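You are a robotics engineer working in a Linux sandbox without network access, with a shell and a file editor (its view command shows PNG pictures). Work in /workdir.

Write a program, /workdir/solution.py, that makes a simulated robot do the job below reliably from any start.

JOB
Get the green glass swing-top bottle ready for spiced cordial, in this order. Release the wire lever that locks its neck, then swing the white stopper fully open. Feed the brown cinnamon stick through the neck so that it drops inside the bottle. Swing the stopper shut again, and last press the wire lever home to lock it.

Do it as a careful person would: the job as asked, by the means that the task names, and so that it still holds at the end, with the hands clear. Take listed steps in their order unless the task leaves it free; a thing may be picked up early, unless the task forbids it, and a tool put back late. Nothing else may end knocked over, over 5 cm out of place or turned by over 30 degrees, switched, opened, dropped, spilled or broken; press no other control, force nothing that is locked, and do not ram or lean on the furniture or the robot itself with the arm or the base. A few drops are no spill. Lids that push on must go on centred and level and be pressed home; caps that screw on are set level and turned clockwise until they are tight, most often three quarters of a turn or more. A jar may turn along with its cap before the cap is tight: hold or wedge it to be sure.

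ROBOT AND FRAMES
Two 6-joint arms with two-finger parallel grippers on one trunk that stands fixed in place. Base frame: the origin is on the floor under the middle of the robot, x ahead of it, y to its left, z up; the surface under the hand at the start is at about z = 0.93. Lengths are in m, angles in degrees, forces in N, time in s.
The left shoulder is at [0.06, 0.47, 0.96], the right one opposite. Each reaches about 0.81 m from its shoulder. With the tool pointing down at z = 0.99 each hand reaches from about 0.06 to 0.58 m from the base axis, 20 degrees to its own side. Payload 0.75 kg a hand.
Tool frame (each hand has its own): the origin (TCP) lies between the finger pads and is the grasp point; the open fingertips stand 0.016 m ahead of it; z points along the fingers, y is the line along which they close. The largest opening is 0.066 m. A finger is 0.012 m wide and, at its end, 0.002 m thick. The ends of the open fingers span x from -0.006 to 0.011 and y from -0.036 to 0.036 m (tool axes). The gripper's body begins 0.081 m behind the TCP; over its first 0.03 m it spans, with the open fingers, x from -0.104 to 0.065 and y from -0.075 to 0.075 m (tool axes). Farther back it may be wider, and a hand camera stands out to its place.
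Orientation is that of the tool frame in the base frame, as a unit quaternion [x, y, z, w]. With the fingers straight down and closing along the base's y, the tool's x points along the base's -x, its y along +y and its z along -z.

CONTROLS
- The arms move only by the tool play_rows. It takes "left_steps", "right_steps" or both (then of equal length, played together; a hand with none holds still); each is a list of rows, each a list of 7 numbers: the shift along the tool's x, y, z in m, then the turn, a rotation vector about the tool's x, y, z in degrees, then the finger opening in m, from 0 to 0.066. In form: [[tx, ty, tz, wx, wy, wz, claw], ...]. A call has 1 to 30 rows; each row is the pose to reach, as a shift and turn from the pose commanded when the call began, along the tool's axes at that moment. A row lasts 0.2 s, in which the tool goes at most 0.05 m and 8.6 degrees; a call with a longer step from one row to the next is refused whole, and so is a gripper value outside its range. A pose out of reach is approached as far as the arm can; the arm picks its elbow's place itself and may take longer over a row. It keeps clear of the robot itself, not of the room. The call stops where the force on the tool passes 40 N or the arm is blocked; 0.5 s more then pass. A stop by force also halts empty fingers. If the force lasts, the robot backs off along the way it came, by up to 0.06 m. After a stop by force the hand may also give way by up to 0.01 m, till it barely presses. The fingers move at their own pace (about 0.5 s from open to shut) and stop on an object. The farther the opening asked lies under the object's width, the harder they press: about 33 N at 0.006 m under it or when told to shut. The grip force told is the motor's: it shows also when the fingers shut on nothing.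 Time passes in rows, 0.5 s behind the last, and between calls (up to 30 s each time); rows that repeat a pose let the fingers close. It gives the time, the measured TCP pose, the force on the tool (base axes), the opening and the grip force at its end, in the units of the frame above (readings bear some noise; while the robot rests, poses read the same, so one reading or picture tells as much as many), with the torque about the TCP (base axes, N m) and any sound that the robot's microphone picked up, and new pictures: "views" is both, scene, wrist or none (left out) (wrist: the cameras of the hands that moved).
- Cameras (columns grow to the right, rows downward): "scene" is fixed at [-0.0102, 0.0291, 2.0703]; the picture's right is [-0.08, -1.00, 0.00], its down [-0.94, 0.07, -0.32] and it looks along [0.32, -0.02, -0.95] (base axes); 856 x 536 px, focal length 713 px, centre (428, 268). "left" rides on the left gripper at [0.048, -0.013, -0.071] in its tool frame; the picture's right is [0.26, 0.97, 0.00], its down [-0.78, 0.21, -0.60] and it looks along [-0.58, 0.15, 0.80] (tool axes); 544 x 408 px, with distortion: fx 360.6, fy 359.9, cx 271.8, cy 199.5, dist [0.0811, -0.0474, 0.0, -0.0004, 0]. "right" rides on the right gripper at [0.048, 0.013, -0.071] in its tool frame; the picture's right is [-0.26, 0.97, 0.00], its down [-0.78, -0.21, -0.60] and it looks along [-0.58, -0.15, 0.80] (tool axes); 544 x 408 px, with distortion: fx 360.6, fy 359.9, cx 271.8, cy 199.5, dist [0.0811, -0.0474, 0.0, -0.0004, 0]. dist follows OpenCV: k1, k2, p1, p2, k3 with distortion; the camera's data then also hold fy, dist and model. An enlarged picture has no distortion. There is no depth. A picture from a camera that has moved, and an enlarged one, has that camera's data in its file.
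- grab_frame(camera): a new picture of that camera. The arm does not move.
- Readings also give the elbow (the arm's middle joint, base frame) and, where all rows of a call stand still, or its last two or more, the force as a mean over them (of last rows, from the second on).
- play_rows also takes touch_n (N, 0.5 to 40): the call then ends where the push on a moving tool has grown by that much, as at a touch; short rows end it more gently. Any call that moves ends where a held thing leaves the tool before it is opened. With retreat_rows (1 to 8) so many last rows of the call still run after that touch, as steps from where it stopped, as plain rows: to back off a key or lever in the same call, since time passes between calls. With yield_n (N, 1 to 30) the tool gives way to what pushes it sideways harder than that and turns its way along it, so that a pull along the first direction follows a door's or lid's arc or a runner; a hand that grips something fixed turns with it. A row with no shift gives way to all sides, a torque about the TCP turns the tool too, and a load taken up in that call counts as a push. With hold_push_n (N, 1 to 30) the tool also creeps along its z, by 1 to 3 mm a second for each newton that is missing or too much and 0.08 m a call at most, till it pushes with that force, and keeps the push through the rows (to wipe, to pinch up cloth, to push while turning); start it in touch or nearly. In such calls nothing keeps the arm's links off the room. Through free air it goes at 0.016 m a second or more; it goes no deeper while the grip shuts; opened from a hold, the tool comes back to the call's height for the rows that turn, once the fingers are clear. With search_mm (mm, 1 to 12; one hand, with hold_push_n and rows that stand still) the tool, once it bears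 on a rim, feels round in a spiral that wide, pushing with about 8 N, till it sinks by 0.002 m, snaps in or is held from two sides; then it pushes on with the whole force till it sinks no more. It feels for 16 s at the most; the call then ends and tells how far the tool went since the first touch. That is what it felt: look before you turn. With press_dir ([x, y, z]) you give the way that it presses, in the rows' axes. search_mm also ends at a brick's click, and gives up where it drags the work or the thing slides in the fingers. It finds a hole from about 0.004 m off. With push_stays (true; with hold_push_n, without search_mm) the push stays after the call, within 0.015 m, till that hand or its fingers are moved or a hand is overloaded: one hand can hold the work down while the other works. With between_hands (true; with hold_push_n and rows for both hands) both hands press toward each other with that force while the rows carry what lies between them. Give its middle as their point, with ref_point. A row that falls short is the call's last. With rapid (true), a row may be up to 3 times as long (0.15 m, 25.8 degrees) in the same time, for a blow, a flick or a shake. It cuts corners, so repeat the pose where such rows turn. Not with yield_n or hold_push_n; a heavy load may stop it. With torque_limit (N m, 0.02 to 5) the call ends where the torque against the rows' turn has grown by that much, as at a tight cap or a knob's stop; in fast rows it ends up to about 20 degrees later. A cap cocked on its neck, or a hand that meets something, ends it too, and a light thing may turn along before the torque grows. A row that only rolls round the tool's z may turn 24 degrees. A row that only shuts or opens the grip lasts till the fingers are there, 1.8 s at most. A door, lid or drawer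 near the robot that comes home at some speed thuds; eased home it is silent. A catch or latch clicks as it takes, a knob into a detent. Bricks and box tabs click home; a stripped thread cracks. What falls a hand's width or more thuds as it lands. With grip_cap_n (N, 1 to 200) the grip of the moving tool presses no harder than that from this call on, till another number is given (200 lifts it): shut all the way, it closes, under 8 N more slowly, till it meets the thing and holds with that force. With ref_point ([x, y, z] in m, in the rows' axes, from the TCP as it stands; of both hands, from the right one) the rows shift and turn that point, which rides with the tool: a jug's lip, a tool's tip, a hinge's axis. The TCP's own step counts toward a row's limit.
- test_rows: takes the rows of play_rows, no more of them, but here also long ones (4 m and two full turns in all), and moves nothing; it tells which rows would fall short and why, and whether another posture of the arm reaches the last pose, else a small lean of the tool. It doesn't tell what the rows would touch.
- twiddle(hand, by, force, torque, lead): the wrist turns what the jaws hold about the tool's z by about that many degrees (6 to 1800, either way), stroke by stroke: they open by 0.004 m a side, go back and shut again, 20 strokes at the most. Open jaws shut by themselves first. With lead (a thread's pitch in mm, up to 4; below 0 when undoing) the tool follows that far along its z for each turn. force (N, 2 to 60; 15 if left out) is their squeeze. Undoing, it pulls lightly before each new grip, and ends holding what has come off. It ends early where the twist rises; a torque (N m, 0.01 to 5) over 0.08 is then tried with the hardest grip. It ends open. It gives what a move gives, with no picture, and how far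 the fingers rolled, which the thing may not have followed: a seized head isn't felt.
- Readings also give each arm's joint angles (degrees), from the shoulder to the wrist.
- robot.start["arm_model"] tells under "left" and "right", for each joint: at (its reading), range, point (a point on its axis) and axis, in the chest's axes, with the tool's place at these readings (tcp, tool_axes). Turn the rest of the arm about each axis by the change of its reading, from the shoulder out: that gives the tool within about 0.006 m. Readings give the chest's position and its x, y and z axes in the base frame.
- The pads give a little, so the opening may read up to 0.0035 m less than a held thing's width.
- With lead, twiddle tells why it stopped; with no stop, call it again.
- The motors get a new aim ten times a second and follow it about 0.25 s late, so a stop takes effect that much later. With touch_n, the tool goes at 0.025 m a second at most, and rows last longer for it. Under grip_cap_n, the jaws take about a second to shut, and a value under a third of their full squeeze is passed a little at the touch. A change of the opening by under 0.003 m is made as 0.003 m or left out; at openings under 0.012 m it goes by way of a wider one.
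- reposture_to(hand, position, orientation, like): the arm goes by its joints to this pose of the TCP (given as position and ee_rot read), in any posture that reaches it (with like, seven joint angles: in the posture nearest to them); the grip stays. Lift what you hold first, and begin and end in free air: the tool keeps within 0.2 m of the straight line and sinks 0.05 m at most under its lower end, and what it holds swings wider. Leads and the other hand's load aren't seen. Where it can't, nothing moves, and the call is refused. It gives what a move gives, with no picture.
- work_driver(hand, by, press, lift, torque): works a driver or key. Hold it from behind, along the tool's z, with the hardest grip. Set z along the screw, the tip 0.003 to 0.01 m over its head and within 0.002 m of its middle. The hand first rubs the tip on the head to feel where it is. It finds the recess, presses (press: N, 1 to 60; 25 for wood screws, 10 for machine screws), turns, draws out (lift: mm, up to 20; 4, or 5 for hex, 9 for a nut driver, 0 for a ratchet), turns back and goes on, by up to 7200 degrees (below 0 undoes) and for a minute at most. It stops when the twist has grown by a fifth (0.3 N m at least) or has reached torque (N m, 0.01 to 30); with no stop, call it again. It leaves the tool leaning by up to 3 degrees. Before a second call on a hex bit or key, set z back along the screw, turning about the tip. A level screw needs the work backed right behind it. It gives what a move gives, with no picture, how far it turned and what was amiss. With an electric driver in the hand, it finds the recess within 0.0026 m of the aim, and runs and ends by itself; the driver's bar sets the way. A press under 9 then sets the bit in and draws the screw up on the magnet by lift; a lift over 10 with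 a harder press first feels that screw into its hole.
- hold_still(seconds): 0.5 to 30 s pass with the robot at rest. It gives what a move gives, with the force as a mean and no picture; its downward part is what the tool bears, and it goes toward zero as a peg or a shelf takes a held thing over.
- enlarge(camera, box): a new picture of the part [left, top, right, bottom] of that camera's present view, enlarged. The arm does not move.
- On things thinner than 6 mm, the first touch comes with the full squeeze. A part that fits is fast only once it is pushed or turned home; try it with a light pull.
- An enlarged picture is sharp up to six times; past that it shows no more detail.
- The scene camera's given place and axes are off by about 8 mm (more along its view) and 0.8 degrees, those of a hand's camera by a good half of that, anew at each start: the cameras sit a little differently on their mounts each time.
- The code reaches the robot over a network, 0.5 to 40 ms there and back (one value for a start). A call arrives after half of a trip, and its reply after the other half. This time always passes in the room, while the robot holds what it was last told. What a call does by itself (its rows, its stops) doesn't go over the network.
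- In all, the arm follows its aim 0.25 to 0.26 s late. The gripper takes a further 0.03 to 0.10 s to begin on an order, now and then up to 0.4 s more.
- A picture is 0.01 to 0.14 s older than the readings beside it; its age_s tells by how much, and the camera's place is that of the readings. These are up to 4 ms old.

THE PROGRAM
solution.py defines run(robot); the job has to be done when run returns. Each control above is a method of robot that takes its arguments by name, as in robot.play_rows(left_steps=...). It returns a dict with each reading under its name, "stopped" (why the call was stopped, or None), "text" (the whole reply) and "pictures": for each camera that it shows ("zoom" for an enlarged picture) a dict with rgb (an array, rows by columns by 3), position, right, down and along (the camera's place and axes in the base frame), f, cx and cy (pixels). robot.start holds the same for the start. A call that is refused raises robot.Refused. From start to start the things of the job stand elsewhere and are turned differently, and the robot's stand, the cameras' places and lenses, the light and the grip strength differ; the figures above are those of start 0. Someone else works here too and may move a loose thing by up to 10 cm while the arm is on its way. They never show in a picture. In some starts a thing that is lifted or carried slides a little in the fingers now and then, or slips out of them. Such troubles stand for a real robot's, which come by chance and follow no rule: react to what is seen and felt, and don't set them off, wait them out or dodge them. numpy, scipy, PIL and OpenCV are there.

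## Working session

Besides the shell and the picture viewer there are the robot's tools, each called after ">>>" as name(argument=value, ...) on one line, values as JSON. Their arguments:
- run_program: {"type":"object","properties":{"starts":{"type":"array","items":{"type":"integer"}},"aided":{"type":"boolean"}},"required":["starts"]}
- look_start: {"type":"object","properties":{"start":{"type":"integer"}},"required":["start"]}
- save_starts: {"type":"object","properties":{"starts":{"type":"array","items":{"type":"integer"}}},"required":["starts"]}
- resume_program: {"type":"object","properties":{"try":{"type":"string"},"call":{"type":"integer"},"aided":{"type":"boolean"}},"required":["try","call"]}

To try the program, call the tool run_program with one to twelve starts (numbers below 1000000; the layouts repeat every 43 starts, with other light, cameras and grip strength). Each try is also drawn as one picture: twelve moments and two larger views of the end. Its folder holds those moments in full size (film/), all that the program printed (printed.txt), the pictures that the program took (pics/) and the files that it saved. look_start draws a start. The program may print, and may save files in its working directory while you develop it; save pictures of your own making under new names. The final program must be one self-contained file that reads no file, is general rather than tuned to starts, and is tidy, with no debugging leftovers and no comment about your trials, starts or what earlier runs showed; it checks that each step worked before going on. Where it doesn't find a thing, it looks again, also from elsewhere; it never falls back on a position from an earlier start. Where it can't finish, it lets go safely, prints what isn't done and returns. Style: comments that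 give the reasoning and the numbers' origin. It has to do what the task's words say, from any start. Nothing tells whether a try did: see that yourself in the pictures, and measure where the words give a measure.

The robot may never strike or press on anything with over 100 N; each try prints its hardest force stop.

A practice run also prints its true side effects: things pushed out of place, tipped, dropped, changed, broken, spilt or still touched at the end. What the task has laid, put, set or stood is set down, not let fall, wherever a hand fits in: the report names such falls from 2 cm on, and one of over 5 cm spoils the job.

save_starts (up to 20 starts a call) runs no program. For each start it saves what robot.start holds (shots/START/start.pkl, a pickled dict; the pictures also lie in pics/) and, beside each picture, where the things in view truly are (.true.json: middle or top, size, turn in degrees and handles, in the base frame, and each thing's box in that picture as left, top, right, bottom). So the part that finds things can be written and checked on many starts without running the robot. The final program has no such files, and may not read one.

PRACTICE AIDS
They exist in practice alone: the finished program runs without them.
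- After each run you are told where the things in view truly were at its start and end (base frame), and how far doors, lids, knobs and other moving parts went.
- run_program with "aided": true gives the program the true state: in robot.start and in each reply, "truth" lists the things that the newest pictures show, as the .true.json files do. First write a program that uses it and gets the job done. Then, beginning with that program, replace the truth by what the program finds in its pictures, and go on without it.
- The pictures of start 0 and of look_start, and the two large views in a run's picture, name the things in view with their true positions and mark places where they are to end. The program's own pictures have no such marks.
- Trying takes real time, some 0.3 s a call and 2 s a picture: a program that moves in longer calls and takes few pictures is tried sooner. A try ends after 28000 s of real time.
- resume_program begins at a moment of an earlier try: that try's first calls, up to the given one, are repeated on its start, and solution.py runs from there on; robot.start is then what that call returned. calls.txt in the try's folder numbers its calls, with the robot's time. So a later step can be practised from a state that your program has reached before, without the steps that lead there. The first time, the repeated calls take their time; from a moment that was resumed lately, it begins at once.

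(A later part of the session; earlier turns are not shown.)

```bash
cd /workdir && cat src/6_job.py
```

```text
# ---------------------------------------------------------------- the job

# True fits score 0.4 to 0.7; a wrong place scores under 0.25 as a bottle, wood grain up to 0.45 as a stick.
BOTTLE_FIT, FOUND_FIT, STICK_FIT, HELD_FIT = 0.3, 0.35, 0.5, 0.4
# Enough to clear the counter in spite of the arm's errors, and too little to topple if it slips.
LIFT = 18 * MM
# The jaws' full squeeze carries the bottle; about a third of it does for the cap and the brittle stick.
FULL_GRIP, LIGHT_GRIP = 200, 14
STICK_GAP = 5 * MM, 13 * MM
# The stick is let go once it is this far into the mouth.
FED_DEPTH = 8 * MM
ATTEMPTS = 6


class Job:
    def __init__(self, robot):
        self.robot = robot
        self.left, self.right = Hand(robot, "left"), Hand(robot, "right")
        self.scene = View(robot.start["pictures"]["scene"])
        self.bottle = self.stick = None     # as last seen by any camera
        self.stood = None                   # the bottle where it was first taken hold of
        self.holder = None                  # the hand whose jaws are shut on the bottle
        self.lifted = False                 # whether it has the bottle off the counter
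        self.held = None                    # the stick in the right tool's axes, while it is held
        self.picked = None                  # the right arm's joint angles as it took the stick

    # ------------------------------------------------------------ finding things

    def scene_overview(self):
        """A picture of the counter, and a way to enlarge parts of it."""
        return (View(self.robot.grab_frame(camera="scene")["pictures"]["scene"]),
                lambda point, half: View(enlarge(self.robot, "scene", self.scene, point, half)))

    def overviews(self, bend):
        """The scene camera's overview; then, as the wall cupboard may hide things from it, those of the free hands.

        They look out from their home postures, which pass above the bottle, with the wrist at that bend."""
        yield self.scene_overview()
        for hand in (self.right, self.left):
            if hand is not self.holder:
                self.withdraw(hand)
                for waist in (45, 15):
                    hand.glide(np.r_[waist, hand.home[1:5], bend, hand.home[6]])
                    yield hand.view_of(hand.grab()), hand.look
                hand.glide(hand.home)

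    def find_bottle(self):
        last = self.bottle or Bottle(BEST_PLACE, np.eye(3))
        # Open, the bottle shows no white cap; then, or if no white spot is it, the counter is searched patch by patch.
        patches = sorted((np.array([x, y, MOUTH_Z]) for x in (0.38, 0.52, 0.66) for y in (-0.12, 0.02, 0.16)),
                         key=lambda place: flat_distance(place, last.origin))
        for view, zoom in self.overviews(80):
            spots = bottle_candidates(view) if last.stopper < 30 else []
            searches = [(spot, [0.025]) for spot in spots] + [(patch, [0.1, 0.025]) for patch in patches]
            for place, reaches in [(last.origin, [0.05, 0.025])] * (self.bottle is not None) + searches:
                if not view.shows(view.project(place[None]))[0]:
                    continue
                for reach in reaches:
                    guess = Bottle(place, last.axes, last.angles)
                    bottle = fit_bottle(zoom(place, 0.035 + reach), guess, reach, 1.5, (1.0, 1.0), any_facing=True)
                    place = bottle.origin
                if bottle.score > FOUND_FIT and abs(place[2] - MOUTH_Z) < 0.045:
                    self.bottle = Bottle(np.r_[place[:2], MOUTH_Z], turn(UP, bottle.facing), last.angles)
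                    return
        raise Trouble("the bottle was not found")

    def stick_in(self, view, zoom):
        """The stick lying on the counter in this picture, or None."""
        for guess in stick_candidates(view):
            close = zoom(guess.origin, 0.06)
            stick = fit_stick(close, guess, 0.012)
            if stick.score > STICK_FIT and not (self.bottle and flat_distance(stick.origin, self.bottle.origin) < 0.03):
                return Stick(close.on_plane(stick.origin, guess.origin, UP), turn(UP, stick.facing))
        return None

    def find_stick(self):
        self.stick = next(filter(None, (self.stick_in(*overview) for overview in self.overviews(105))), None)
        if self.stick is None:
            raise Trouble("the cinnamon stick was not found")

    def sight(self, hand, reach=0.012, doubt=None, any_facing=False):
        """Fit the bottle anew in this hand's camera; doubt names a hinge that may be anywhere in its swing.

        The bottle is upright, so its seeming lean shows how the hand droops."""
        origin, axes, (lever, stopper) = hand.bottle.origin, hand.bottle.axes, self.bottle.angles
        view = hand.look(origin - axes[:, 2] * 18 * MM, 0.05 + 0.5 * reach)
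        if self.held and hand is self.right:
            view.hide(hand.point(self.held.at(np.sign(Stick.corners) * STICK_HALF)))
        angles, swings = {None: ([(lever, stopper)], (1.0, 1.0)),
                          "lever": ([(a, stopper) for a in (0, 20, 40, LEVER_OPEN)], (8.0, 1.0)),
                          "stopper": ([(lever, a) for a in np.linspace(0, STOPPER_OPEN, 6)], (3.0, 10.0))}[doubt]
        # Only a first look, after the arm has changed its posture, finds it much more out of true than the last.
        lean = 4.0 if reach > 0.035 else 2.0
        bottle = best_fit([fit_bottle(view, Bottle(origin, axes, a), reach, lean, swings, any_facing) for a in angles], hand.bottle)
        if bottle.score < BOTTLE_FIT or np.linalg.norm(bottle.origin - origin) > reach + 0.012:
            raise Trouble("the bottle was not seen where it should be")
        fix = onto(bottle.axes[:, 2], UP)
        hand.droop, bottle = fix @ hand.droop, bottle.moved(spin=fix, about=hand.p)
        bottle.angles = np.clip(bottle.angles if doubt else self.bottle.angles, 0, (LEVER_OPEN, STOPPER_OPEN))
        self.bottle = hand.bottle = bottle
        return bottle

    def sight_stick(self, guess, reach):
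        stick = fit_stick(self.right.look(guess.origin, 0.045 + reach), guess, reach)
        if stick.score < STICK_FIT:
            raise Trouble("the stick was not seen where it should be")
        return stick

    def in_hand(self):
        """The held stick where the right hand reckons it to be."""
        if not STICK_GAP[0] < self.right.gap < STICK_GAP[1]:
            raise Trouble("the stick is not in the fingers")
        return HeldStick(self.right.point(self.held.origin), self.right.axes @ self.held.axes)

    def sight_held(self):
        """See with the hand's camera whether the stick has swung about the pinch or slid along itself."""
        hand, guess = self.right, self.in_hand()
        view, pinch, across = hand.look(guess.origin, 0.06), hand.point(PINCH), hand.axes[:, 1]
        swings = [guess.moved(spin=turn(across, swing), about=pinch) for swing in range(-48, 49, 12)]
        stick = best_fit([fit_stick(view, swing, 0.02) for swing in swings], guess)
        if stick.score < STICK_FIT:
            raise Trouble("the stick was not seen in the fingers")
        # From here a swing is seen to some 5 degrees only, and a small one is more likely none.
        if stick.axes[:, 0] @ guess.axes[:, 0] < np.cos(np.radians(10)):
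            guess = guess.moved(spin=onto(guess.axes[:, 0], stick.axes[:, 0]), about=pinch)
        end = STICK_END if view.shows(view.project(stick.at([STICK_END])))[0] else -STICK_END
        slide = (view.on_plane(stick.at(end), guess.origin, guess.axes[:, 2]) - guess.at(end)) @ guess.axes[:, 0]
        self.held = HeldStick((guess.at([slide, 0, 0]) - hand.p) @ hand.axes * [1, 0, 1], hand.axes.T @ guess.axes)

    def sight_from_above(self):
        """Over the mouth, the hand's camera has lost sight of it; but the scene camera shows it and the stick.

        That one is unsure of their heights, which the hand knows. Where either is hidden, the reckoning stands."""
        hand, guess = self.right, self.in_hand()
        view = View(enlarge(self.robot, "scene", self.scene, (guess.origin + hand.bottle.origin) / 2, 0.07))
        bottle = fit_bottle(view, hand.bottle, 0.05, 1.5, (1.0, 1.0))
        view.position = view.position + hand.bottle.origin - bottle.origin
        stick = fit_stick(view, guess, 0.015)
        if bottle.score > BOTTLE_FIT and stick.score > HELD_FIT:
            end = guess.at(STICK_END)
            hand.bottle = hand.bottle.moved(end - view.on_plane(stick.at(STICK_END), end, UP))

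    def stick_behind_glass(self):
        """Whether the stick, just below the lip, has lost its red (0.2 to 0.4) to the green glass (-0.15)."""
        points = self.in_hand().at(STICK_END + np.outer(self.stick_end()[2] + np.arange(1, 7) * MM, [1, 0, 0]))
        view = self.right.look(points[0], 0.03)
        return sample(redness(blur(view.rgb, 2)), view.project(points)).mean() < 0.05

    def stick_end(self):
        """The held stick's leading end, from the middle of the mouth."""
        return self.in_hand().at(STICK_END) - self.right.bottle.origin

    # ------------------------------------------------------------ moving the bottle

    def carrier(self, place):
        """The left hand moves the bottle, unless only the right one reaches that place."""
        return self.left if hold_range(self.left, place) is not None else self.right

    def come_near(self, hand=None):
        """Have a hand open before the bottle with a fresh sight of it, and the other out of its way."""
        if self.holder is not None and hand in (None, self.holder):
            hand = self.holder
            self.withdraw(self.right)
            self.let_go()
            self.sight(hand)
            return hand
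        self.withdraw(self.right)
        self.let_go()
        self.withdraw(self.left)
        self.find_bottle()
        for idle in (self.right, self.left):
            self.withdraw(idle)
        hand = hand or self.carrier(self.bottle.origin)
        hand.bottle = self.bottle
        hand.travel(hold_standoff(hand, self.bottle.origin), WRIST_UP)
        self.sight(hand, 0.05, any_facing=True)
        return hand

    def take_hold(self, hand, azimuth):
        def distance():
            return flat_distance(hand.point(HOLD_POINT), hand.bottle.origin)

        def step_to(back, toward):
            expected = hand.bottle.origin
            hand.settle(hold_pose(hand, expected, toward, back), MM + 0.03 * back, step=0.01)
            if flat_distance(self.sight(hand, 0.012 + 0.2 * back).origin, expected) > 0.01 + 0.3 * back:
                raise Trouble("the bottle has been moved")

        # In short steps with a look after each: a push of 4 cm rocks a bottle that has
        # been moved meanwhile, but it takes nearly 6 cm at this height to topple it.
        now = heading(hand.axes[:, 2])
        while distance() > 0.09:
            step_to(max(distance() - 0.035, 0.07), now)
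        if abs(azimuth - now) > 8:
            # Over a wide swivel the arm's error changes by more than the jaws clear the glass.
            hand.follow([hold_pose(hand, hand.bottle.origin, toward, 0.07)
                         for toward in np.linspace(now, azimuth, int(abs(azimuth - now) / 5) + 2)], step=0.012, swing=6)
            self.sight(hand, 0.03)
        if distance() > 0.05:
            step_to(0.038, azimuth)
        # The open jaws clear the glass by 6 mm a side; shut off-centre they would tilt the bottle.
        for _ in range(3):
            step_to(0.0, azimuth)
            if np.linalg.norm(hand.point(HOLD_POINT) + UP * HOLD_DEPTH - hand.bottle.origin) < 3 * MM:
                break
        self.holder, self.stood = hand, self.stood or hand.bottle
        hand.set_gap(0.0, grip_cap_n=FULL_GRIP)
        if abs(hand.gap - HOLD_GAP) > 7 * MM:
            self.let_go()
            raise Trouble("the jaws did not shut on the bottle's shoulder")

    def let_go(self):
        if self.holder:
            self.holder.set_gap(FULL_GAP)
            self.holder = None

    def stroke(self, hand, grip, place, spin):
        """Take the bottle at the heading grip, carry it just off the counter to place, turned by spin, and set it down."""
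        self.take_hold(hand, grip)
        start = hand.bottle.origin + UP * LIFT
        way = np.r_[(place - start)[:2], 0.0]
        self.lifted = True
        hand.settle(hold_pose(hand, start, grip), 3 * MM, step=0.005)
        steps = np.linspace(0, 1, int(max(abs(spin) / 4, np.linalg.norm(way) / 0.012)) + 2)[1:]
        hand.follow([hold_pose(hand, start + way * t, grip + spin * t) for t in steps])
        hand.settle(hold_pose(hand, start + way, grip + spin), 3 * MM)
        hand.bottle = hand.bottle.moved(UP * LIFT + way, turn(UP, spin))
        self.set_down()
        self.sight(hand, 0.02)

    def set_down(self):
        hand, before = self.holder, self.holder.p
        hand.land(LIFT + 0.04)
        hand.rest()
        hand.bottle, self.lifted = hand.bottle.moved(hand.p - before), False
        self.let_go()

    def bring(self, hand, goal, turning_place):
        """Stand the bottle as goal stands. What one stroke cannot turn is turned at turning_place first."""
        for _ in range(4):
            origin, spin = hand.bottle.origin, wrap(goal.facing - hand.bottle.facing)
            if flat_distance(origin, goal.origin) < 0.018 and abs(spin) < 7:
                return
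            place, (here, there, midway) = goal.origin, (hold_range(hand, p) for p in (origin, goal.origin, turning_place))
            if here is None or there is None:
                raise Trouble("the bottle is out of reach")
            if not there[0] - here[1] - 4 < spin < there[1] - here[0] + 4:
                # Go the way round that suits two strokes better, and share the turn between them.
                least, most = midway[0] - here[1] + there[0] - midway[1], midway[1] - here[0] + there[1] - midway[0]
                spin = min(spin, spin - 360 * np.sign(spin), key=lambda s: abs(2 * s - least - most))
                spin = np.interp(spin, (least, most), (midway[0] - here[1], midway[1] - here[0]))
                place, there = turning_place, midway
            # Both ends of the stroke keep equally far, in proportion, from the ends of their ranges.
            span = (there[0] - here[1], there[1] - here[0] + 1e-6)
            self.stroke(hand, np.interp(spin, span, here[::-1]), place, np.clip(spin, *span))
        raise Trouble("the bottle did not come to stand as wanted")

    def steady(self, anew=False):
        """Have the left hand hold the bottle, stood where the right one can work on it."""
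        if self.holder and not anew:
            return
        left = self.left
        if self.stick is None:
            self.find_stick()
        stand = work_stand(left, self.right, self.stick)
        if self.come_near() is self.right:
            self.bring(self.right, stand, stand.origin)
            self.come_near(left)
        self.bring(left, stand, stand.origin)
        self.take_hold(left, left.bottle.facing + HOLD_SIDE)
        left.rest()
        self.right.bottle = left.bottle

    # ------------------------------------------------------------ lever and stopper

    def approach(self, pose, doubt):
        """Bring the right hand to 2 cm from pose(bottle, back), looking at the bottle on the way."""
        hand = self.right
        if hand.q[5] > 0:
            # The two arms' ideas of one place differ by up to 4 cm.
            hand.travel(standoff(pose(hand.bottle, 0.11), 0.11), WRIST_UP)
            self.sight(hand, 0.05, doubt)
        hand.settle(standoff(pose(hand.bottle, 0.06), 0.06), 3 * MM)
        self.sight(hand, 0.025, doubt)
        hand.settle(pose(hand.bottle, 0.022))
        self.sight(hand, 0.015)

    def release_lever(self):
        self.steady()
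        hand = self.right
        self.approach(lambda bottle, back: lever_pose(hand, bottle, *LEVER_LIFT[0], back), "lever")
        bottle = hand.bottle
        hand.settle(lever_pose(hand, bottle, *LEVER_LIFT[0]), step=0.006)
        hand.follow([lever_pose(hand, bottle, *point) for point in LEVER_LIFT[1:]], step=0.003, free=False)
        hand.follow([lever_pose(hand, bottle, *LEVER_LIFT[-2], back) for back in (0.0, 0.035)], step=0.008)
        if self.sight(hand, doubt="lever").lever < LEVER_OPEN - 8:
            raise Trouble("the lever did not come up")

    def swing_stopper(self, target):
        """Pinch the cap and roll it about its hinge, 5 degrees past the stop for the arm's softness."""
        def room(angle):
            # Open, the cap lies close by the neck: one finger has to go in between them.
            return 0.032 if angle > 60 else 0.044

        self.steady()
        hand = self.right
        self.approach(lambda bottle, back: stopper_pose(hand, bottle, self.bottle.stopper, back), "stopper")
        bottle, way = hand.bottle, 1 if target else -1
        hand.set_gap(room(bottle.stopper))
        hand.settle(stopper_pose(hand, bottle, bottle.stopper), step=0.006)
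        hand.set_gap(0.0, grip_cap_n=LIGHT_GRIP)
        if abs(hand.gap - 0.022) > 0.005:
            raise Trouble("the fingers did not get the stopper")
        # The last 20 degrees go slowly, to ease it onto its stop.
        angles = np.r_[np.arange(bottle.stopper, target - 20 * way, 5 * way), np.arange(target - 20 * way, target + 6 * way, 2 * way)]
        hand.follow([stopper_pose(hand, bottle, a) for a in angles if (a - bottle.stopper) * way > 0], swing=6, free=False)
        hand.set_gap(room(target))
        hand.move(stopper_pose(hand, bottle, target, 0.035), step=0.008)
        hand.move(standoff(stopper_pose(hand, bottle, target, 0.06), 0.06), gap=FULL_GAP)
        if abs(self.sight(hand, 0.02, "stopper").stopper - target) > 6:
            raise Trouble("the stopper did not go all the way")
        self.bottle.angles[1] = target

    def open_stopper(self):
        self.swing_stopper(STOPPER_OPEN)

    def shut_stopper(self):
        self.swing_stopper(0.0)

    def lock_lever(self):
        self.steady()
        hand, above = self.right, LEVER_OPEN + 14
        self.approach(lambda bottle, back: press_pose(hand, bottle, above, back=back), "lever")
        bottle = hand.bottle
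        hand.settle(press_pose(hand, bottle, above), step=0.006)
        hand.sounds.clear()
        hand.follow([press_pose(hand, bottle, a) for a in np.arange(above - 4, -1, -5)], step=0.003, free=False)
        for down in np.arange(2, 16, 3) * MM:
            clicked = "click" in " ".join(hand.sounds)
            hand.move(press_pose(hand, bottle, 0, down), step=0.002, free=False)
            if clicked:
                break
        hand.follow([press_pose(hand, bottle, 15, back=back) for back in (0.0, 0.035)], step=0.008)
        if self.sight(hand, doubt="lever").lever > 5:
            raise Trouble("the lever did not lock")
        self.bottle.angles[0] = 0.0

    # ------------------------------------------------------------ the stick

    def reach_stick(self):
        """Find the stick and set the right hand's fingertips down at it; gives the pick that this was for."""
        hand = self.right
        self.withdraw(hand)
        self.find_stick()
        pick = best_pick(hand, stick_choices(hand, self.stick), self.left.bottle, 0.02)
        if pick is None:
            self.steady(anew=True)
            pick = best_pick(hand, stick_choices(hand, self.stick), self.left.bottle, 0.01)
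        if pick is None:
            raise Trouble("there is no room to pick up the stick")
        _, led, tilt, lean, how = pick
        stick = led if how != "rake" else self.stick
        offset, spin = led.origin - stick.origin, turn(UP, led.facing - stick.facing)
        hand.travel(pick_pose(hand, led, tilt, lean, 0.07), WRIST_DOWN)
        stick = self.sight_stick(stick, 0.04)
        hand.settle(pick_pose(hand, stick.moved(offset, spin), tilt, lean, 0.025), 2 * MM)
        stick = self.sight_stick(stick, 0.012)
        p, R = pick_pose(hand, stick.moved(offset, spin), tilt, lean)
        # Half open, a leaning hand's lower finger meets the counter hardly before the other.
        hand.settle((p + UP * 0.018, R), gap=0.026 if how == "lift" else 0.036)
        hand.land(0.045)
        # The stick lies level, so its seeming slope is a tilt of the hand that the readings miss.
        return pick._replace(tilt=tilt - rise(stick.axes[:, 0]))

    def pick_stick(self):
        """Take the stick; one that lies too far away for that is first drawn nearer over the counter."""
        hand = self.right
        for _ in range(3):
            pick = self.reach_stick()
            if pick.how != "rake":
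                hand.set_gap(0.0, grip_cap_n=LIGHT_GRIP)
            if pick.how == "lift":
                self.held, self.picked = as_picked(pick.tilt), hand.q
                hand.move(self.over_stick(), step=0.01)
                self.in_hand()
                return
            hand.rest()
            hand.shift(level(heading(hand.shoulder - hand.p)) * 0.1 - UP * 2 * MM, step=0.008)
            hand.set_gap(0.036)
            hand.shift(UP * 0.04, step=0.01)
        raise Trouble("the stick could not be drawn within reach")

    def over_stick(self):
        """Clear of the counter where the stick was picked, and drawn in a little, as the arm may be at full stretch."""
        p, R = self.right.pose_at(self.picked)
        return p + UP * 0.02 - R[:, 2] * 0.04 + unit(self.right.shoulder - p) * 0.02, R

    def lay_stick(self):
        """Take the stick back to where it lay."""
        hand = self.right
        if flat_distance(hand.p, self.bottle.origin) < 0.06:
            hand.shift(UP * 0.03, step=0.006)
        self.back_off(hand, 0.16)
        hand.glide(hand.solve(self.over_stick(), self.picked), arch=0.04)
        p, R = hand.pose_at(self.picked)
        hand.settle((p + UP * 0.025, R), 3 * MM)
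        hand.land(0.05)
        hand.rest()

    def feed_depth(self):
        """How deep the stick can go in while it is held, if it sits in the fingers well enough for that."""
        pitch = self.held.axes[2, 0]
        # The fingers, thicker farther back, stay 2 mm off the lip; more is needed if they point upward.
        depth = stick_out(self.held) - 10 * MM + 14 * MM * min(pitch, 0)
        if depth < FED_DEPTH + 2 * MM or not -0.3 < pitch < 0.6:
            raise Trouble("the stick sits badly in the fingers")
        return min(depth, 2 * FED_DEPTH)

    def enter_mouth(self, pose, back):
        """Centre the stick's end just over the mouth, or so far back from there, and lower it; gives whether it went in."""
        hand = self.right
        for look in range(4):
            hand.settle(pose(stick_out(self.held) + (6 if look else 12) * MM, back), step=0.004)
            if look < 2:
                self.sight_held()
            self.sight_from_above()
            depth = self.feed_depth()
            # The bore leaves the stick 5 mm a side.
            if look and flat_distance(self.stick_end() + hand.axes[:, 2] * back, 0) < 2.5 * MM:
                break
        for _ in range(2):
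            if hand.lower(self.stick_end()[2] + depth):
                break
            self.sight(hand)
            if self.stick_end()[2] < -FED_DEPTH:
                return flat_distance(self.stick_end(), 0) < 12 * MM and self.stick_behind_glass()
        return False

    def feed_stick(self):
        self.steady()
        if self.held is None:
            self.pick_stick()
        hand = self.right
        side = feed_side(hand, hand.bottle, self.held) or FEED_SIDE - 10

        def pose(height, back=0.0, aside=0.0):
            return feed_pose(hand, hand.bottle, self.held, side, height, back, aside)

        # The hand turns level well away from the bottle, and all the way over the counter. On its way in it
        # keeps the mouth in the strip of its picture that neither the fingers nor the stick hide.
        ways_in = np.array([[-36, 160, 32], [-8, 80, 24], [4, 45, 14]]) * MM
        q = hand.posture(pose(*ways_in[0]), WRIST_DOWN, FULL_REACH)
        if q is None:
            raise Trouble("the stick cannot be brought upright to the mouth")
        hand.glide(q, arch=0.04)
        for way_in, reach in zip(ways_in, (0.05, 0.02, 0.012)):
            hand.settle(pose(*way_in), 2 * MM)
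            self.sight(hand, reach)
        self.sight_held()
        self.feed_depth()
        hand.follow([pose(stick_out(self.held) + 14 * MM, back) for back in (0.045, 0.0)], step=0.012)
        # Should it land on the lip, the aim is most likely off along the fingers.
        for back in np.array([0, -6, 6, 0, -12, 12]) * MM:
            if self.enter_mouth(pose, back):
                break
            hand.shift(UP * (14 * MM - self.stick_end()[2]), step=0.005)
        else:
            raise Trouble("the stick did not go into the mouth")
        hand.sounds.clear()
        hand.set_gap(0.02)
        self.held = None
        hand.shift(UP * 0.015 - hand.axes[:, 2] * 0.04, step=0.01)
        landed = "thud" in " ".join(hand.sounds)
        self.withdraw(hand)
        astray = self.stick_in(*self.scene_overview())
        if not landed or astray and flat_distance(astray.origin, self.bottle.origin) > 0.06:
            raise Trouble("the stick did not drop into the bottle")

    # ------------------------------------------------------------ finishing and recovering

    def back_off(self, hand, distance):
        """Straight back from the bottle, if the hand is nearer to it than that."""
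        short = distance - flat_distance(hand.p, self.bottle.origin) if self.bottle else 0.0
        if short > 0:
            hand.shift(UP * 0.01 - hand.axes[:, 2] * short, step=0.012)

    def withdraw(self, hand):
        """Home, out of the scene camera's way."""
        self.back_off(hand, 0.11)
        if hand.aim_gap < FULL_GAP and not (self.held and hand is self.right):
            hand.set_gap(FULL_GAP)
        hand.go_home()

    def put_back(self):
        hand = self.come_near(self.carrier(self.stood.origin))
        self.bring(hand, self.stood, BEST_PLACE)
        self.withdraw(hand)

    def clear_right(self):
        hand = self.right
        if self.held and STICK_GAP[0] < hand.gap < STICK_GAP[1]:
            self.lay_stick()
        self.held = None
        if hand.gap < 0.03:
            hand.set_gap(0.032)
        if hand.p[2] < COUNTER_Z + 0.05:
            hand.shift(UP * 0.02 - hand.axes[:, 2] * 0.04)
        self.withdraw(hand)

    def release_bottle(self):
        try:
            if self.lifted:
                self.set_down()
        finally:
            self.lifted = False
            self.let_go()

    def recover(self, thoroughly):
        """Get the right hand clear while the left one still steadies the bottle; then, if need be, that one too."""
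        if self.lifted or self.holder is self.right:
            attempt(self.robot, self.release_bottle)
        attempt(self.robot, self.clear_right)
        if thoroughly or self.holder is None:
            attempt(self.robot, self.release_bottle)
            attempt(self.robot, lambda: self.withdraw(self.left))


def attempt(robot, action):
    """Do it; gives what went wrong, or None."""
    try:
        action()
    except (Trouble, robot.Refused) as trouble:
        return str(trouble)
    return None


def run(robot):
    job = Job(robot)
    steps = [("release the wire lever", job.release_lever), ("swing the stopper open", job.open_stopper),
             ("drop the cinnamon stick into the bottle", job.feed_stick), ("swing the stopper shut", job.shut_stopper),
             ("press the wire lever home", job.lock_lever), ("put the bottle back", job.put_back)]
    for number, (name, step) in enumerate(steps):
        for failures in range(ATTEMPTS):
            trouble = attempt(robot, step)
            if trouble is None:
                break
            print(f"Could not {name}: {trouble}.")
            job.recover(thoroughly=failures % 2 == 1)
        else:
            print("Not done: " + "; ".join(name for name, _ in steps[number:]) + ".")
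            return
    print("Done.")
```

```bash
cd /workdir && cat src/4_arm.py src/5_poses.py
```

```text
# ---------------------------------------------------------------- arms

# Degrees by which each joint, shoulder to wrist, trails its command through friction and hangs
# below it through weight (measured by reversing each joint). SAG is only the first guess.
FRICTION = np.array([0.1, 0.75, 0.0, 0.33, 0.12, 0.15, 0.1])
SAG = np.array([0.0, 0.5, 0.0, 0.1, 0.0, -0.2, 0.0])
# Upper arm and forearm span 0.606 m. Near that, joint friction reads as over 40 N and stops a call.
EASY_REACH, FULL_REACH = 0.56, 0.59
WRIST_DOWN, WRIST_UP = 1, -1


def between(pose, other, step, swing):
    """Evenly spaced poses after pose up to other, at most step (m) and swing (degrees) apart."""
    (p0, R0), (p1, R1) = pose, other
    spin = Rotation.from_matrix(R0.T @ R1).as_rotvec(degrees=True)
    count = int(np.ceil(max(np.linalg.norm(p1 - p0) / step, np.linalg.norm(spin) / swing, 1e-6)))
    return [(p0 + (p1 - p0) * t, R0 @ turn(spin, t)) for t in np.arange(1, count + 1) / count]


class Arm:
    """One arm's kinematics, and moves that make up for its soft joints. A pose is (position, axes)."""

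    def __init__(self, robot, name):
        self.robot, self.name = robot, name
        self.inward = 1 if name == "right" else -1
        model, chest = robot.start["arm_model"][name], np.array(robot.start["chest position"])
        self.at, self.limits = np.array(model["at"]), np.array(model["range"])
        self.pivots, self.spindles = chest + model["point"], np.array(model["axis"])
        self.tcp = chest + model["tcp"]
        self.tcp_axes = Rotation.from_matrix(np.transpose(model["tool_axes"])).as_matrix()
        self.shoulder, elbow, wrist = self.pivots[[1, 3, 5]]
        self.upper, self.fore, self.tool_length = elbow - self.shoulder, wrist - elbow, np.linalg.norm(self.tcp - wrist)
        self.sag, self.way, self.sounds = SAG, np.zeros(7), []
        self.read(robot.start)
        self.home = self.goal = self.q
        self.aim, self.aim_gap = (self.p, self.R), FULL_GAP

    def read(self, reply):
        self.p = np.array(reply[self.name + "_position"])
        self.R = Rotation.from_quat(reply[self.name + "_ee_rot"]).as_matrix()
        self.gap = reply[self.name + "_finger_gap"]
        # The joints are told to 0.1 degrees only; the pose pins them down more finely.
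        self.q = self.solve((self.p, self.R), np.array(reply[self.name + "_joint angles"]))
        self.sounds.append(str(reply.get("heard", "")))

    def stretch(self, pose):
        """From the shoulder to the wrist."""
        return pose[0] - pose[1][:, 2] * self.tool_length - self.shoulder

    def posture(self, pose, bend, reach=EASY_REACH):
        """Elbow-up joint angles for a pose with the wrist bent that way, or None if it is not well in reach."""
        a, b, wrist = np.linalg.norm(self.upper), np.linalg.norm(self.fore), self.stretch(pose)
        d = np.linalg.norm(wrist)
        if not 0.15 < d < reach:
            return None
        upper = rise(wrist) + np.degrees(np.arccos((a * a + d * d - b * b) / (2 * a * d)))
        fore = rise(wrist) - np.degrees(np.arccos((b * b + d * d - a * a) / (2 * b * d)))
        hand = (turn(UP, heading(wrist)) @ turn([0, -1, 0], fore)).T @ pose[1] @ turn([0, -1, 0], 90)
        twist, roll = np.degrees([np.arctan2(bend * hand[1, 0], -bend * hand[2, 0]),
                                  np.arctan2(bend * hand[0, 1], bend * hand[0, 2])])
        upper_at, fore_at = (np.degrees(np.arctan2(v[2], v[0])) for v in (self.upper, self.fore))
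        q = np.array([self.inward * heading(wrist), self.at[1] + upper_at - upper, 0.0,
                      self.at[3] + upper - fore - upper_at + fore_at, self.inward * twist,
                      bend * np.degrees(np.arccos(np.clip(hand[0, 0], -1, 1))), self.inward * roll])
        return q if self.allows(q, 8.0 if reach == EASY_REACH else 1.0) else None

    def allows(self, q, margin):
        """Whether every joint keeps that far from its stops (the third one is fixed)."""
        return bool(np.delete((q > self.limits[:, 0] + margin) & (q < self.limits[:, 1] - margin), 2).all())

    def chain(self, q):
        """The tool's pose at these joint angles, and its Jacobian (m and degrees, per degree)."""
        R, shift, pivots, spindles = np.eye(3), np.zeros(3), [], []
        for pivot, spindle, change in zip(self.pivots, self.spindles, q - self.at):
            pivots.append(R @ pivot + shift)
            spindles.append(R @ spindle)
            R = R @ turn(spindle, change)
            shift = pivots[-1] - R @ pivot
        p = R @ self.tcp + shift
        return (p, R @ self.tcp_axes), np.vstack([np.radians(np.cross(spindles, p - pivots)).T, np.transpose(spindles)])

    def pose_at(self, q):
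        return self.chain(q)[0]

    def solve(self, pose, q):
        """The joint angles for a pose that lie next to q, by Newton steps (3 mm count as a degree)."""
        weight = np.repeat([300.0, 1.0], 3)
        for _ in range(12):
            (p, R), jacobian = self.chain(q)
            miss = np.r_[pose[0] - p, Rotation.from_matrix(pose[1] @ R.T).as_rotvec(degrees=True)]
            step = np.linalg.lstsq(jacobian * weight[:, None], miss * weight, rcond=1e-3)[0]
            q = q + step * min(1.0, 20.0 / (np.abs(step).max() + 1e-9))
            if np.abs(step).max() < 0.01:
                break
        return q

    def play(self, poses, gap, **options):
        """Command these poses, in rows and calls no longer than the robot takes."""
        poses = [pose for a, b in zip([self.aim] + poses, poses) for pose in between(a, b, 0.045, 8.0)]
        for first in range(0, len(poses), 30):
            (p0, R0), part = self.aim, poses[first:first + 30]
            rows = [[*R0.T @ (p - p0), *Rotation.from_matrix(R0.T @ R).as_rotvec(degrees=True), gap] for p, R in part]
            reply = self.robot.play_rows(**{self.name + "_steps": np.array(rows).tolist()}, **options)
            self.read(reply)
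            self.aim, self.aim_gap = part[-1], gap
            if reply["stopped"]:
                self.aim, self.goal = self.pose_at(self.q - self.sag + self.way * FRICTION), self.q
                raise Trouble(f"the {self.name} arm was stopped: {reply['stopped']}")

    def follow(self, waypoints, step=0.025, swing=5.0, gap=None, free=True):
        """Go through these poses, each joint commanded ahead by its friction and above its sag.

        A free move starts where the arm is and learns the sag from where it ends. A move in
        contact goes on from the last goal, so that its push builds up, and learns nothing."""
        q = turning_point = self.q if free else self.goal
        way, commands = self.way, []
        for a, b in zip([self.pose_at(q)] + waypoints, waypoints):
            for pose in between(a, b, step, swing):
                q = self.solve(pose, q)
                if np.linalg.norm(self.stretch(pose)) > FULL_REACH + 0.01 or not self.allows(q, 0.5):
                    raise Trouble(f"the {self.name} arm cannot reach that far")
                moved = np.abs(q - turning_point) > 0.05
                way, turning_point = np.where(moved, np.sign(q - turning_point), way), np.where(moved, q, turning_point)
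                commands.append(self.pose_at(q - self.sag + way * FRICTION))
        self.goal, self.way = q, way
        self.play(commands + commands[-1:], self.aim_gap if gap is None else gap)
        if free:
            self.sag = self.sag + 0.8 * np.clip(self.q - self.goal, -1, 1)

    def move(self, pose, **options):
        self.follow([pose], **options)

    def settle(self, pose, within=1.2 * MM, **options):
        """Move, then correct until the readings are on the pose."""
        for _ in range(4):
            self.move(pose, **options)
            if np.linalg.norm(pose[0] - self.p) < within:
                break

    def shift(self, by, **options):
        self.move((self.p + by, self.pose_at(self.goal)[1]), **options)

    def lower(self, limit):
        """Go down by that much at most; gives whether the tool stalled on something, which it then presses.

        Friction swamps the force reading, but the joints tell: they lag up to 6 mm by themselves
        and about 5 mm more for each 3 N."""
        p, R = self.pose_at(self.goal)
        for depth in np.r_[np.arange(10 * MM, limit, 5 * MM), limit]:
            before = self.p[2]
            self.move((p - UP * depth, R), step=4 * MM, free=False)
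            if self.p[2] - (p[2] - depth) > 8 * MM and before - self.p[2] < 2 * MM:
                return True
        return False

    def land(self, limit):
        if not self.lower(limit):
            raise Trouble("the counter was not felt")

    def rest(self):
        """Command the arm to where it is: under a command that leads, the joints would slowly creep."""
        self.goal, self.way = self.q, np.zeros(7)
        self.play([self.pose_at(self.q - self.sag)] * 2, self.aim_gap)

    def set_gap(self, gap, **options):
        self.play([self.aim] * 3, gap, **options)

    def glide(self, q, arch=0.0):
        """Go by the joints, 3.5 degrees a row at the arm and 7 at the wrist, higher by arch in the middle."""
        count = int(np.max(np.abs(q - self.q) / np.repeat([3.5, 7.0], [4, 3]))) + 1
        way = [(t, *self.pose_at(self.q + (q - self.q) * t)) for t in np.arange(1, count + 1) / count]
        self.follow([(p + UP * arch * np.sin(np.pi * t), R) for t, p, R in way], step=0.04, swing=8.0)

    def tucked(self, bend):
        """A posture drawn back over the counter's edge, clear of the wall cupboard and the things below it."""
        wrist = self.shoulder + level(20 * self.inward) * 0.25 + UP * 0.29
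        R = tool_axes(20 * self.inward, 90) if bend == WRIST_DOWN else tool_axes(60 * self.inward, 0)
        return self.posture((wrist + R[:, 2] * self.tool_length, R), bend)

    def tuck(self, bend):
        self.glide(self.tucked(np.sign(self.q[5])))
        if self.q[5] * bend < 0:
            self.turn_wrist_over(bend)

    def turn_wrist_over(self, bend):
        """Rows cannot take the wrist through straight, so the arm goes from tuck to tuck by its joints."""
        self.goal, self.sag, self.aim = self.tucked(bend), SAG, self.pose_at(self.tucked(bend) - SAG)
        reply = self.robot.reposture_to(hand=self.name, position=self.aim[0].tolist(), like=self.goal.tolist(),
                                        orientation=Rotation.from_matrix(self.aim[1]).as_quat().tolist())
        self.read(reply)
        if reply["stopped"] or self.q[5] * bend < 0:
            raise Trouble(f"the {self.name} wrist did not turn over")

    def travel(self, pose, bend):
        q = self.posture(pose, bend, FULL_REACH)
        if q is None:
            raise Trouble(f"the {self.name} arm cannot reach that far")
        self.tuck(bend)
        self.glide(q)
        self.settle(pose, 3 * MM)

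    def go_home(self):
        if np.abs(self.q - self.home).max() > 5:
            self.tuck(WRIST_DOWN)
            self.glide(self.home)


class Hand(Arm):
    """An arm with its camera.

    The readings are off by some millimetres and degrees, differently for each arm and posture. So each
    hand keeps its own idea of where the bottle is, and of how its tool droops from the reading."""

    def __init__(self, robot, name):
        super().__init__(robot, name)
        self.droop, self.bottle = np.eye(3), None
        self.lens, self.mount = robot.start["pictures"][name], nominal_mount(self.inward)
        self.calibrated = False
        self.calibrate(self.lens)

    @property
    def axes(self):
        return self.droop @ self.R

    def point(self, on):
        return self.p + np.asarray(on) @ self.axes.T

    def pose_for(self, point, R, on=TIP):
        """The reading at which the tool's point `on` is at point, with the tool's true axes R."""
        return point - R @ on, self.droop.T @ R

    def calibrate(self, pic):
        mount, share = fit_mount(pic, self.inward)
        if share > 0.7:
            self.mount, self.calibrated = mount, True

    def grab(self):
        return self.robot.grab_frame(camera=self.name)["pictures"][self.name]

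    def view_of(self, pic):
        view = View(pic, self.point(self.mount[0]), self.axes @ self.mount[1])
        for side in (-1, 1):
            view.hide(self.point((FINGER_BODY + [0, self.gap / 2, 0]) * [1, side, 1]))
        return view

    def look(self, point, half):
        return self.view_of(enlarge(self.robot, self.name, self.view_of(self.lens), point, half))

    def tuck(self, bend):
        super().tuck(bend)
        if not self.calibrated and self.gap > FULL_GAP - MM:
            self.calibrate(self.grab())

    def turn_wrist_over(self, bend):
        super().turn_wrist_over(bend)
        self.droop = np.eye(3)


# ---------------------------------------------------------------- where the hands go

# The body (68 mm) is wider than the jaws, so the bottle is held by its shoulder, below the lever.
HOLD_DEPTH, HOLD_POINT, HOLD_GAP = 65 * MM, np.array([2.8, 0.0, 4.0]) * MM, 53 * MM
# Headings of the fingers, counted from the lever's side. The two hands come from opposite sides: the
# stopper is taken along its hinge; the lever and the mouth from a little more in front, clear of the glass.
HOLD_SIDE, STOPPER_SIDE, FEED_SIDE, LEVER_SIDE = -45.0, 90.0, 115.0, 125.0
# The lever is worked with one corner of the lower finger, jaws open so that the camera sees past them.
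FINGER_CORNER = np.array([-2.2, 33.0, 16.0]) * MM
# Its way (x, z in the bottle's axes): in between the glass and the lever's bar, then up just inside the
# bar's arc, and on a little past the open stop to make up for the arm's softness.
LEVER_LIFT = np.array([[22.8, -47], [23.5, -41], [26, -36], [28, -28], [29, -18], [29, 2]]) * MM
# The stick is pinched this far from the end that goes in first, so that the camera sees the mouth as it enters.
PINCH, STICK_OUT = np.array([2.8, 0.0, 13.0]) * MM, 25 * MM
# A hand's camera looks across the fingers; drawn back, the hand keeps its aim in view by shifting so much along x.
SIGHT_SLOPE = 0.4
# Where both arms reach the bottle well, and all the places to choose from if the stick lies too near.
BEST_PLACE = np.array([0.40, 0.02, MOUTH_Z])
PLACES = [np.array([x, y, MOUTH_Z]) for x in np.arange(0.38, 0.53, 0.02) for y in np.arange(-0.08, 0.17, 0.02)]
# A way to get at the stick; led is the stick (or where one would lie between the fingers) with its leading end ahead.
Pick = collections.namedtuple("Pick", "cost led tilt lean how")


def hold_pose(hand, origin, azimuth, back=0.0):
    """Level fingers round the bottle's shoulder, or drawn back and a little up from there."""
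    R = tool_axes(azimuth, 0)
    return hand.pose_for(origin - UP * (HOLD_DEPTH - 0.2 * back) - R[:, 2] * back, R, HOLD_POINT)


def hold_range(hand, origin):
    """The least and greatest heading in which the hand can hold a bottle there, keeping to its own side."""
    for reach in (EASY_REACH, FULL_REACH - 0.005):
        headings = [a for a in np.arange(-20.0, 101.0, 2.5) * hand.inward
                    if all(hand.posture(hold_pose(hand, origin, a, back), WRIST_UP, reach) is not None for back in (0, 0.07))]
        if headings:
            return np.array([min(headings), max(headings)])
    return None


def hold_standoff(hand, origin):
    """From where to come at a bottle: straight from the shoulder if it can be, and from far enough
    to clear it even if it has been moved by 10 cm."""
    straight = heading(origin - hand.shoulder)
    for back, swivel in itertools.product((0.16, 0.12, 0.08), (0, 10, 20, 30, 40)):
        pose = hold_pose(hand, origin, straight - swivel * hand.inward, back)
        q = hand.posture(pose, WRIST_UP, FULL_REACH)
        if q is not None and q[5] < -10:
            return pose
    raise Trouble("the bottle is out of reach")


def standoff(pose, back):
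    """Shift a pose that lies so far back from its aim; within 2 cm there is no room for that."""
    return pose[0] + pose[1][:, 0] * SIGHT_SLOPE * (back - 0.02), pose[1]


def lever_pose(hand, bottle, x, z, back=0.0):
    R = bottle.axes @ tool_axes(LEVER_SIDE, 0, -90)
    return hand.pose_for(bottle.at([x, -2 * MM, z]) - R[:, 2] * back, R, FINGER_CORNER)


def press_pose(hand, bottle, angle, down=0.0, back=0.0):
    """The finger's underside on the lever's bar: its corner 5 mm inside it, its top face 8 mm above."""
    x, _, z = swung(LEVER_WIRE[2], LEVER_HINGE, angle)
    return lever_pose(hand, bottle, x - 5 * MM, z + 8 * MM - down, back)


def stopper_pose(hand, bottle, angle, back=0.0):
    """The fingertips on the cap's front and back, between the legs of its bail and 6 mm past its middle."""
    R = bottle.axes @ turn(HINGE_AXIS, angle) @ tool_axes(STOPPER_SIDE, 0)
    return hand.pose_for(bottle.at(swung([0, 6 * MM - back, 8 * MM], STOPPER_HINGE, angle)), R)


def pick_pose(hand, stick, tilt, lean, up=0.0):
    """The fingertips on the counter astride the stick, the camera on the side of its leading end.

    The hand tilts along the stick and leans across it; raised, it also draws back to keep it in view."""
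    ahead = level(stick.facing)
    R = turn(ahead, lean) @ tool_axes(stick.facing + 180, 90 + tilt)
    spot, away = stick.origin + ahead * (STICK_HALF[0] - STICK_OUT) - UP * STICK_HALF[2], R @ [SIGHT_SLOPE, 0, -1]
    return hand.pose_for(spot + away * up / away[2], R)


def as_picked(tilt):
    """The stick in the tool's axes, as pick_pose means to get it."""
    axes = tool_axes(180, 90 + tilt).T
    return HeldStick(PINCH - axes[:, 0] * (STICK_HALF[0] - STICK_OUT), axes)


def stick_out(held):
    return float((held.origin - PINCH) @ held.axes[:, 0] + STICK_HALF[0])


def feed_pose(hand, bottle, held, side, height, back=0.0, aside=0.0):
    """The held stick upright on the neck's axis with the pinch at that height, or back and aside from there."""
    R = tool_axes(side, 0)
    R = bottle.axes @ onto(R @ held.axes[:, 0], -UP) @ R
    pinch = held.at([STICK_HALF[0] - stick_out(held), 0, 0])
    return hand.pose_for(bottle.at(UP * height) - R[:, 2] * back - R[:, 1] * aside, R, pinch)


def feed_side(hand, bottle, held):
    """The side from which the hand gets over the mouth without its wrist going straight; None if none."""
    for side in np.arange(FEED_SIDE, 80, -10):
        postures = [hand.posture(feed_pose(hand, bottle, held, side, 0.035, back), WRIST_DOWN, reach)
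                    for back, reach in ((0.0, FULL_REACH - 0.01), (0.16, EASY_REACH))]
        if all(q is not None and q[5] > 20 for q in postures):
            return side
    return None


def work_facing(left, right, place):
    """How to turn a bottle at that place for the work; None if the arms can't do it all there.

    Turned too far one way, the lever is out of reach; the other way, the wrist cannot roll the stopper open.
    The right hand is midway with its fingers some 42 degrees inward at the lever. The bottle may end 8 off."""
    for inward in (42, 38, 34, 30):
        facing = heading(place - right.shoulder) + inward - LEVER_SIDE
        less, more = (Bottle(place, turn(UP, facing + error)) for error in (-8, 8))
        poses = [press_pose(right, more, 70), stopper_pose(right, less, 0), stopper_pose(right, less, 135)]
        if (all(right.posture(pose, WRIST_UP, EASY_REACH + 0.015) is not None for pose in poses)
                and left.posture(hold_pose(left, place, facing + HOLD_SIDE), WRIST_UP) is not None):
            return facing
    return None


# The fingers and the gripper's body as boxes in the tool's axes, from the robot's description.
HAND_BOXES = np.array([[[-0.03, -0.05, -0.08], [0.03, 0.05, 0.016]], [[-0.104, -0.075, -0.24], [0.065, 0.075, -0.08]]])


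def clearance(right, pose, bottle):
    """How far the right hand and forearm at pose keep from the bottle and the left hand that holds it."""
    # Balls: up the bottle, round its lever and open stopper, and along the left hand.
    back = -level(bottle.facing + HOLD_SIDE)
    centres = [bottle.origin - UP * z for z in (0.0, 0.06, 0.12, 0.18)]
    centres += [bottle.origin - UP * HOLD_DEPTH + back * d for d in (0.05, 0.12, 0.2)]
    radii = np.array([0.05, 0.045, 0.04, 0.04, 0.06, 0.095, 0.09])
    local = ((centres - pose[0]) @ pose[1])[:, None]
    to_hand = np.linalg.norm(local - np.clip(local, HAND_BOXES[:, 0], HAND_BOXES[:, 1]), axis=-1).min(1) - radii
    # The arm swings in from the right, so the bottle has to be to the left of it or beyond its wrist.
    wrist = right.stretch(pose)
    beyond, beside, _ = (bottle.origin - right.shoulder - wrist) @ turn(UP, heading(wrist))
    return min(to_hand.min(), max(beyond, beside) - 0.1)


def reaches_down(right, led, tilt, lean, reach):
    """The posture for that pick, if the arm has room to come down to it and keeps its wrist bent."""
    q, above = (right.posture(pick_pose(right, led, tilt, lean, up), WRIST_DOWN, most)
                for up, most in ((0.0, reach), (0.07, FULL_REACH)))
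    return q if q is not None and above is not None and q[5] > 20 else None


def pick_choices(right, stick):
    """The ways to take the stick for feeding, best first. Leaning more, the upper finger would miss it."""
    choices = []
    for led in (stick, stick.moved(spin=turn(UP, 180))):
        for tilt, lean in itertools.product(range(-12, 19, 6), range(-12, 13, 6)):
            q = reaches_down(right, led, tilt, lean, EASY_REACH)
            if q is not None:
                # Upright is best; the wrist should also end up near the roll in which it will feed (-100).
                choices.append(Pick((tilt / 12) ** 2 + (lean / 9) ** 2 + ((q[6] + 60) / 150) ** 2, led, tilt, lean, "lift"))
    return sorted(choices, key=lambda pick: pick.cost)


def fetch_choices(right, stick):
    """The ways to draw a far stick nearer, best first: pinched, or raked by open fingers set down behind it.

    Tilted by more than 45 degrees, the camera would meet the counter."""
    choices = []
    for spin in (0, 90, 180, 270):
        led, how = stick.moved(spin=turn(UP, spin)), "rake" if spin % 180 else "drag"
        if how == "rake":
            led = led.moved(-led.axes[:, 0] * (STICK_HALF[0] - STICK_OUT + 0.025))
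        if abs(wrap(led.facing - heading(right.shoulder - stick.origin))) < 55:
            for tilt, lean in itertools.product(range(-45, 1, 5), (0,) if how == "rake" else (-12, 0, 12)):
                for strain, reach in enumerate((EASY_REACH, EASY_REACH + 0.015, FULL_REACH)):
                    if reaches_down(right, led, tilt, lean, reach) is not None:
                        choices.append(Pick(4 * strain + (tilt / 25) ** 2 + (lean / 9) ** 2, led, tilt, lean, how))
    return sorted(choices, key=lambda pick: pick.cost)


def stick_choices(right, stick):
    return pick_choices(right, stick) or fetch_choices(right, stick)


def best_pick(right, choices, bottle, margin):
    """The first choice that keeps clear of the bottle and from which the stick can be fed."""
    for pick in choices:
        if (all(clearance(right, pick_pose(right, *pick[1:4], up), bottle) > margin for up in (0.0, 0.07))
                and (pick.how != "lift" or feed_side(right, bottle, as_picked(pick.tilt)) is not None)):
            return pick
    return None


def work_stand(left, right, stick):
    """Where and how the bottle should stand for the work, leaving room to pick up the stick."""
    choices = stick_choices(right, stick)
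    for margin in (0.05, 0.03):
        least, stand = np.inf, None
        for place in sorted(PLACES, key=lambda p: flat_distance(p, BEST_PLACE)):
            cost = flat_distance(place, BEST_PLACE) / 0.04
            facing = work_facing(left, right, place) if cost < least else None
            if facing is not None:
                bottle = Bottle(place, turn(UP, facing))
                pick = best_pick(right, choices, bottle, margin)
                if pick is not None and cost + pick.cost < least:
                    least, stand = cost + pick.cost, bottle
        if stand is not None:
            return stand
    raise Trouble("the stick lies where the right hand cannot get at it")
```

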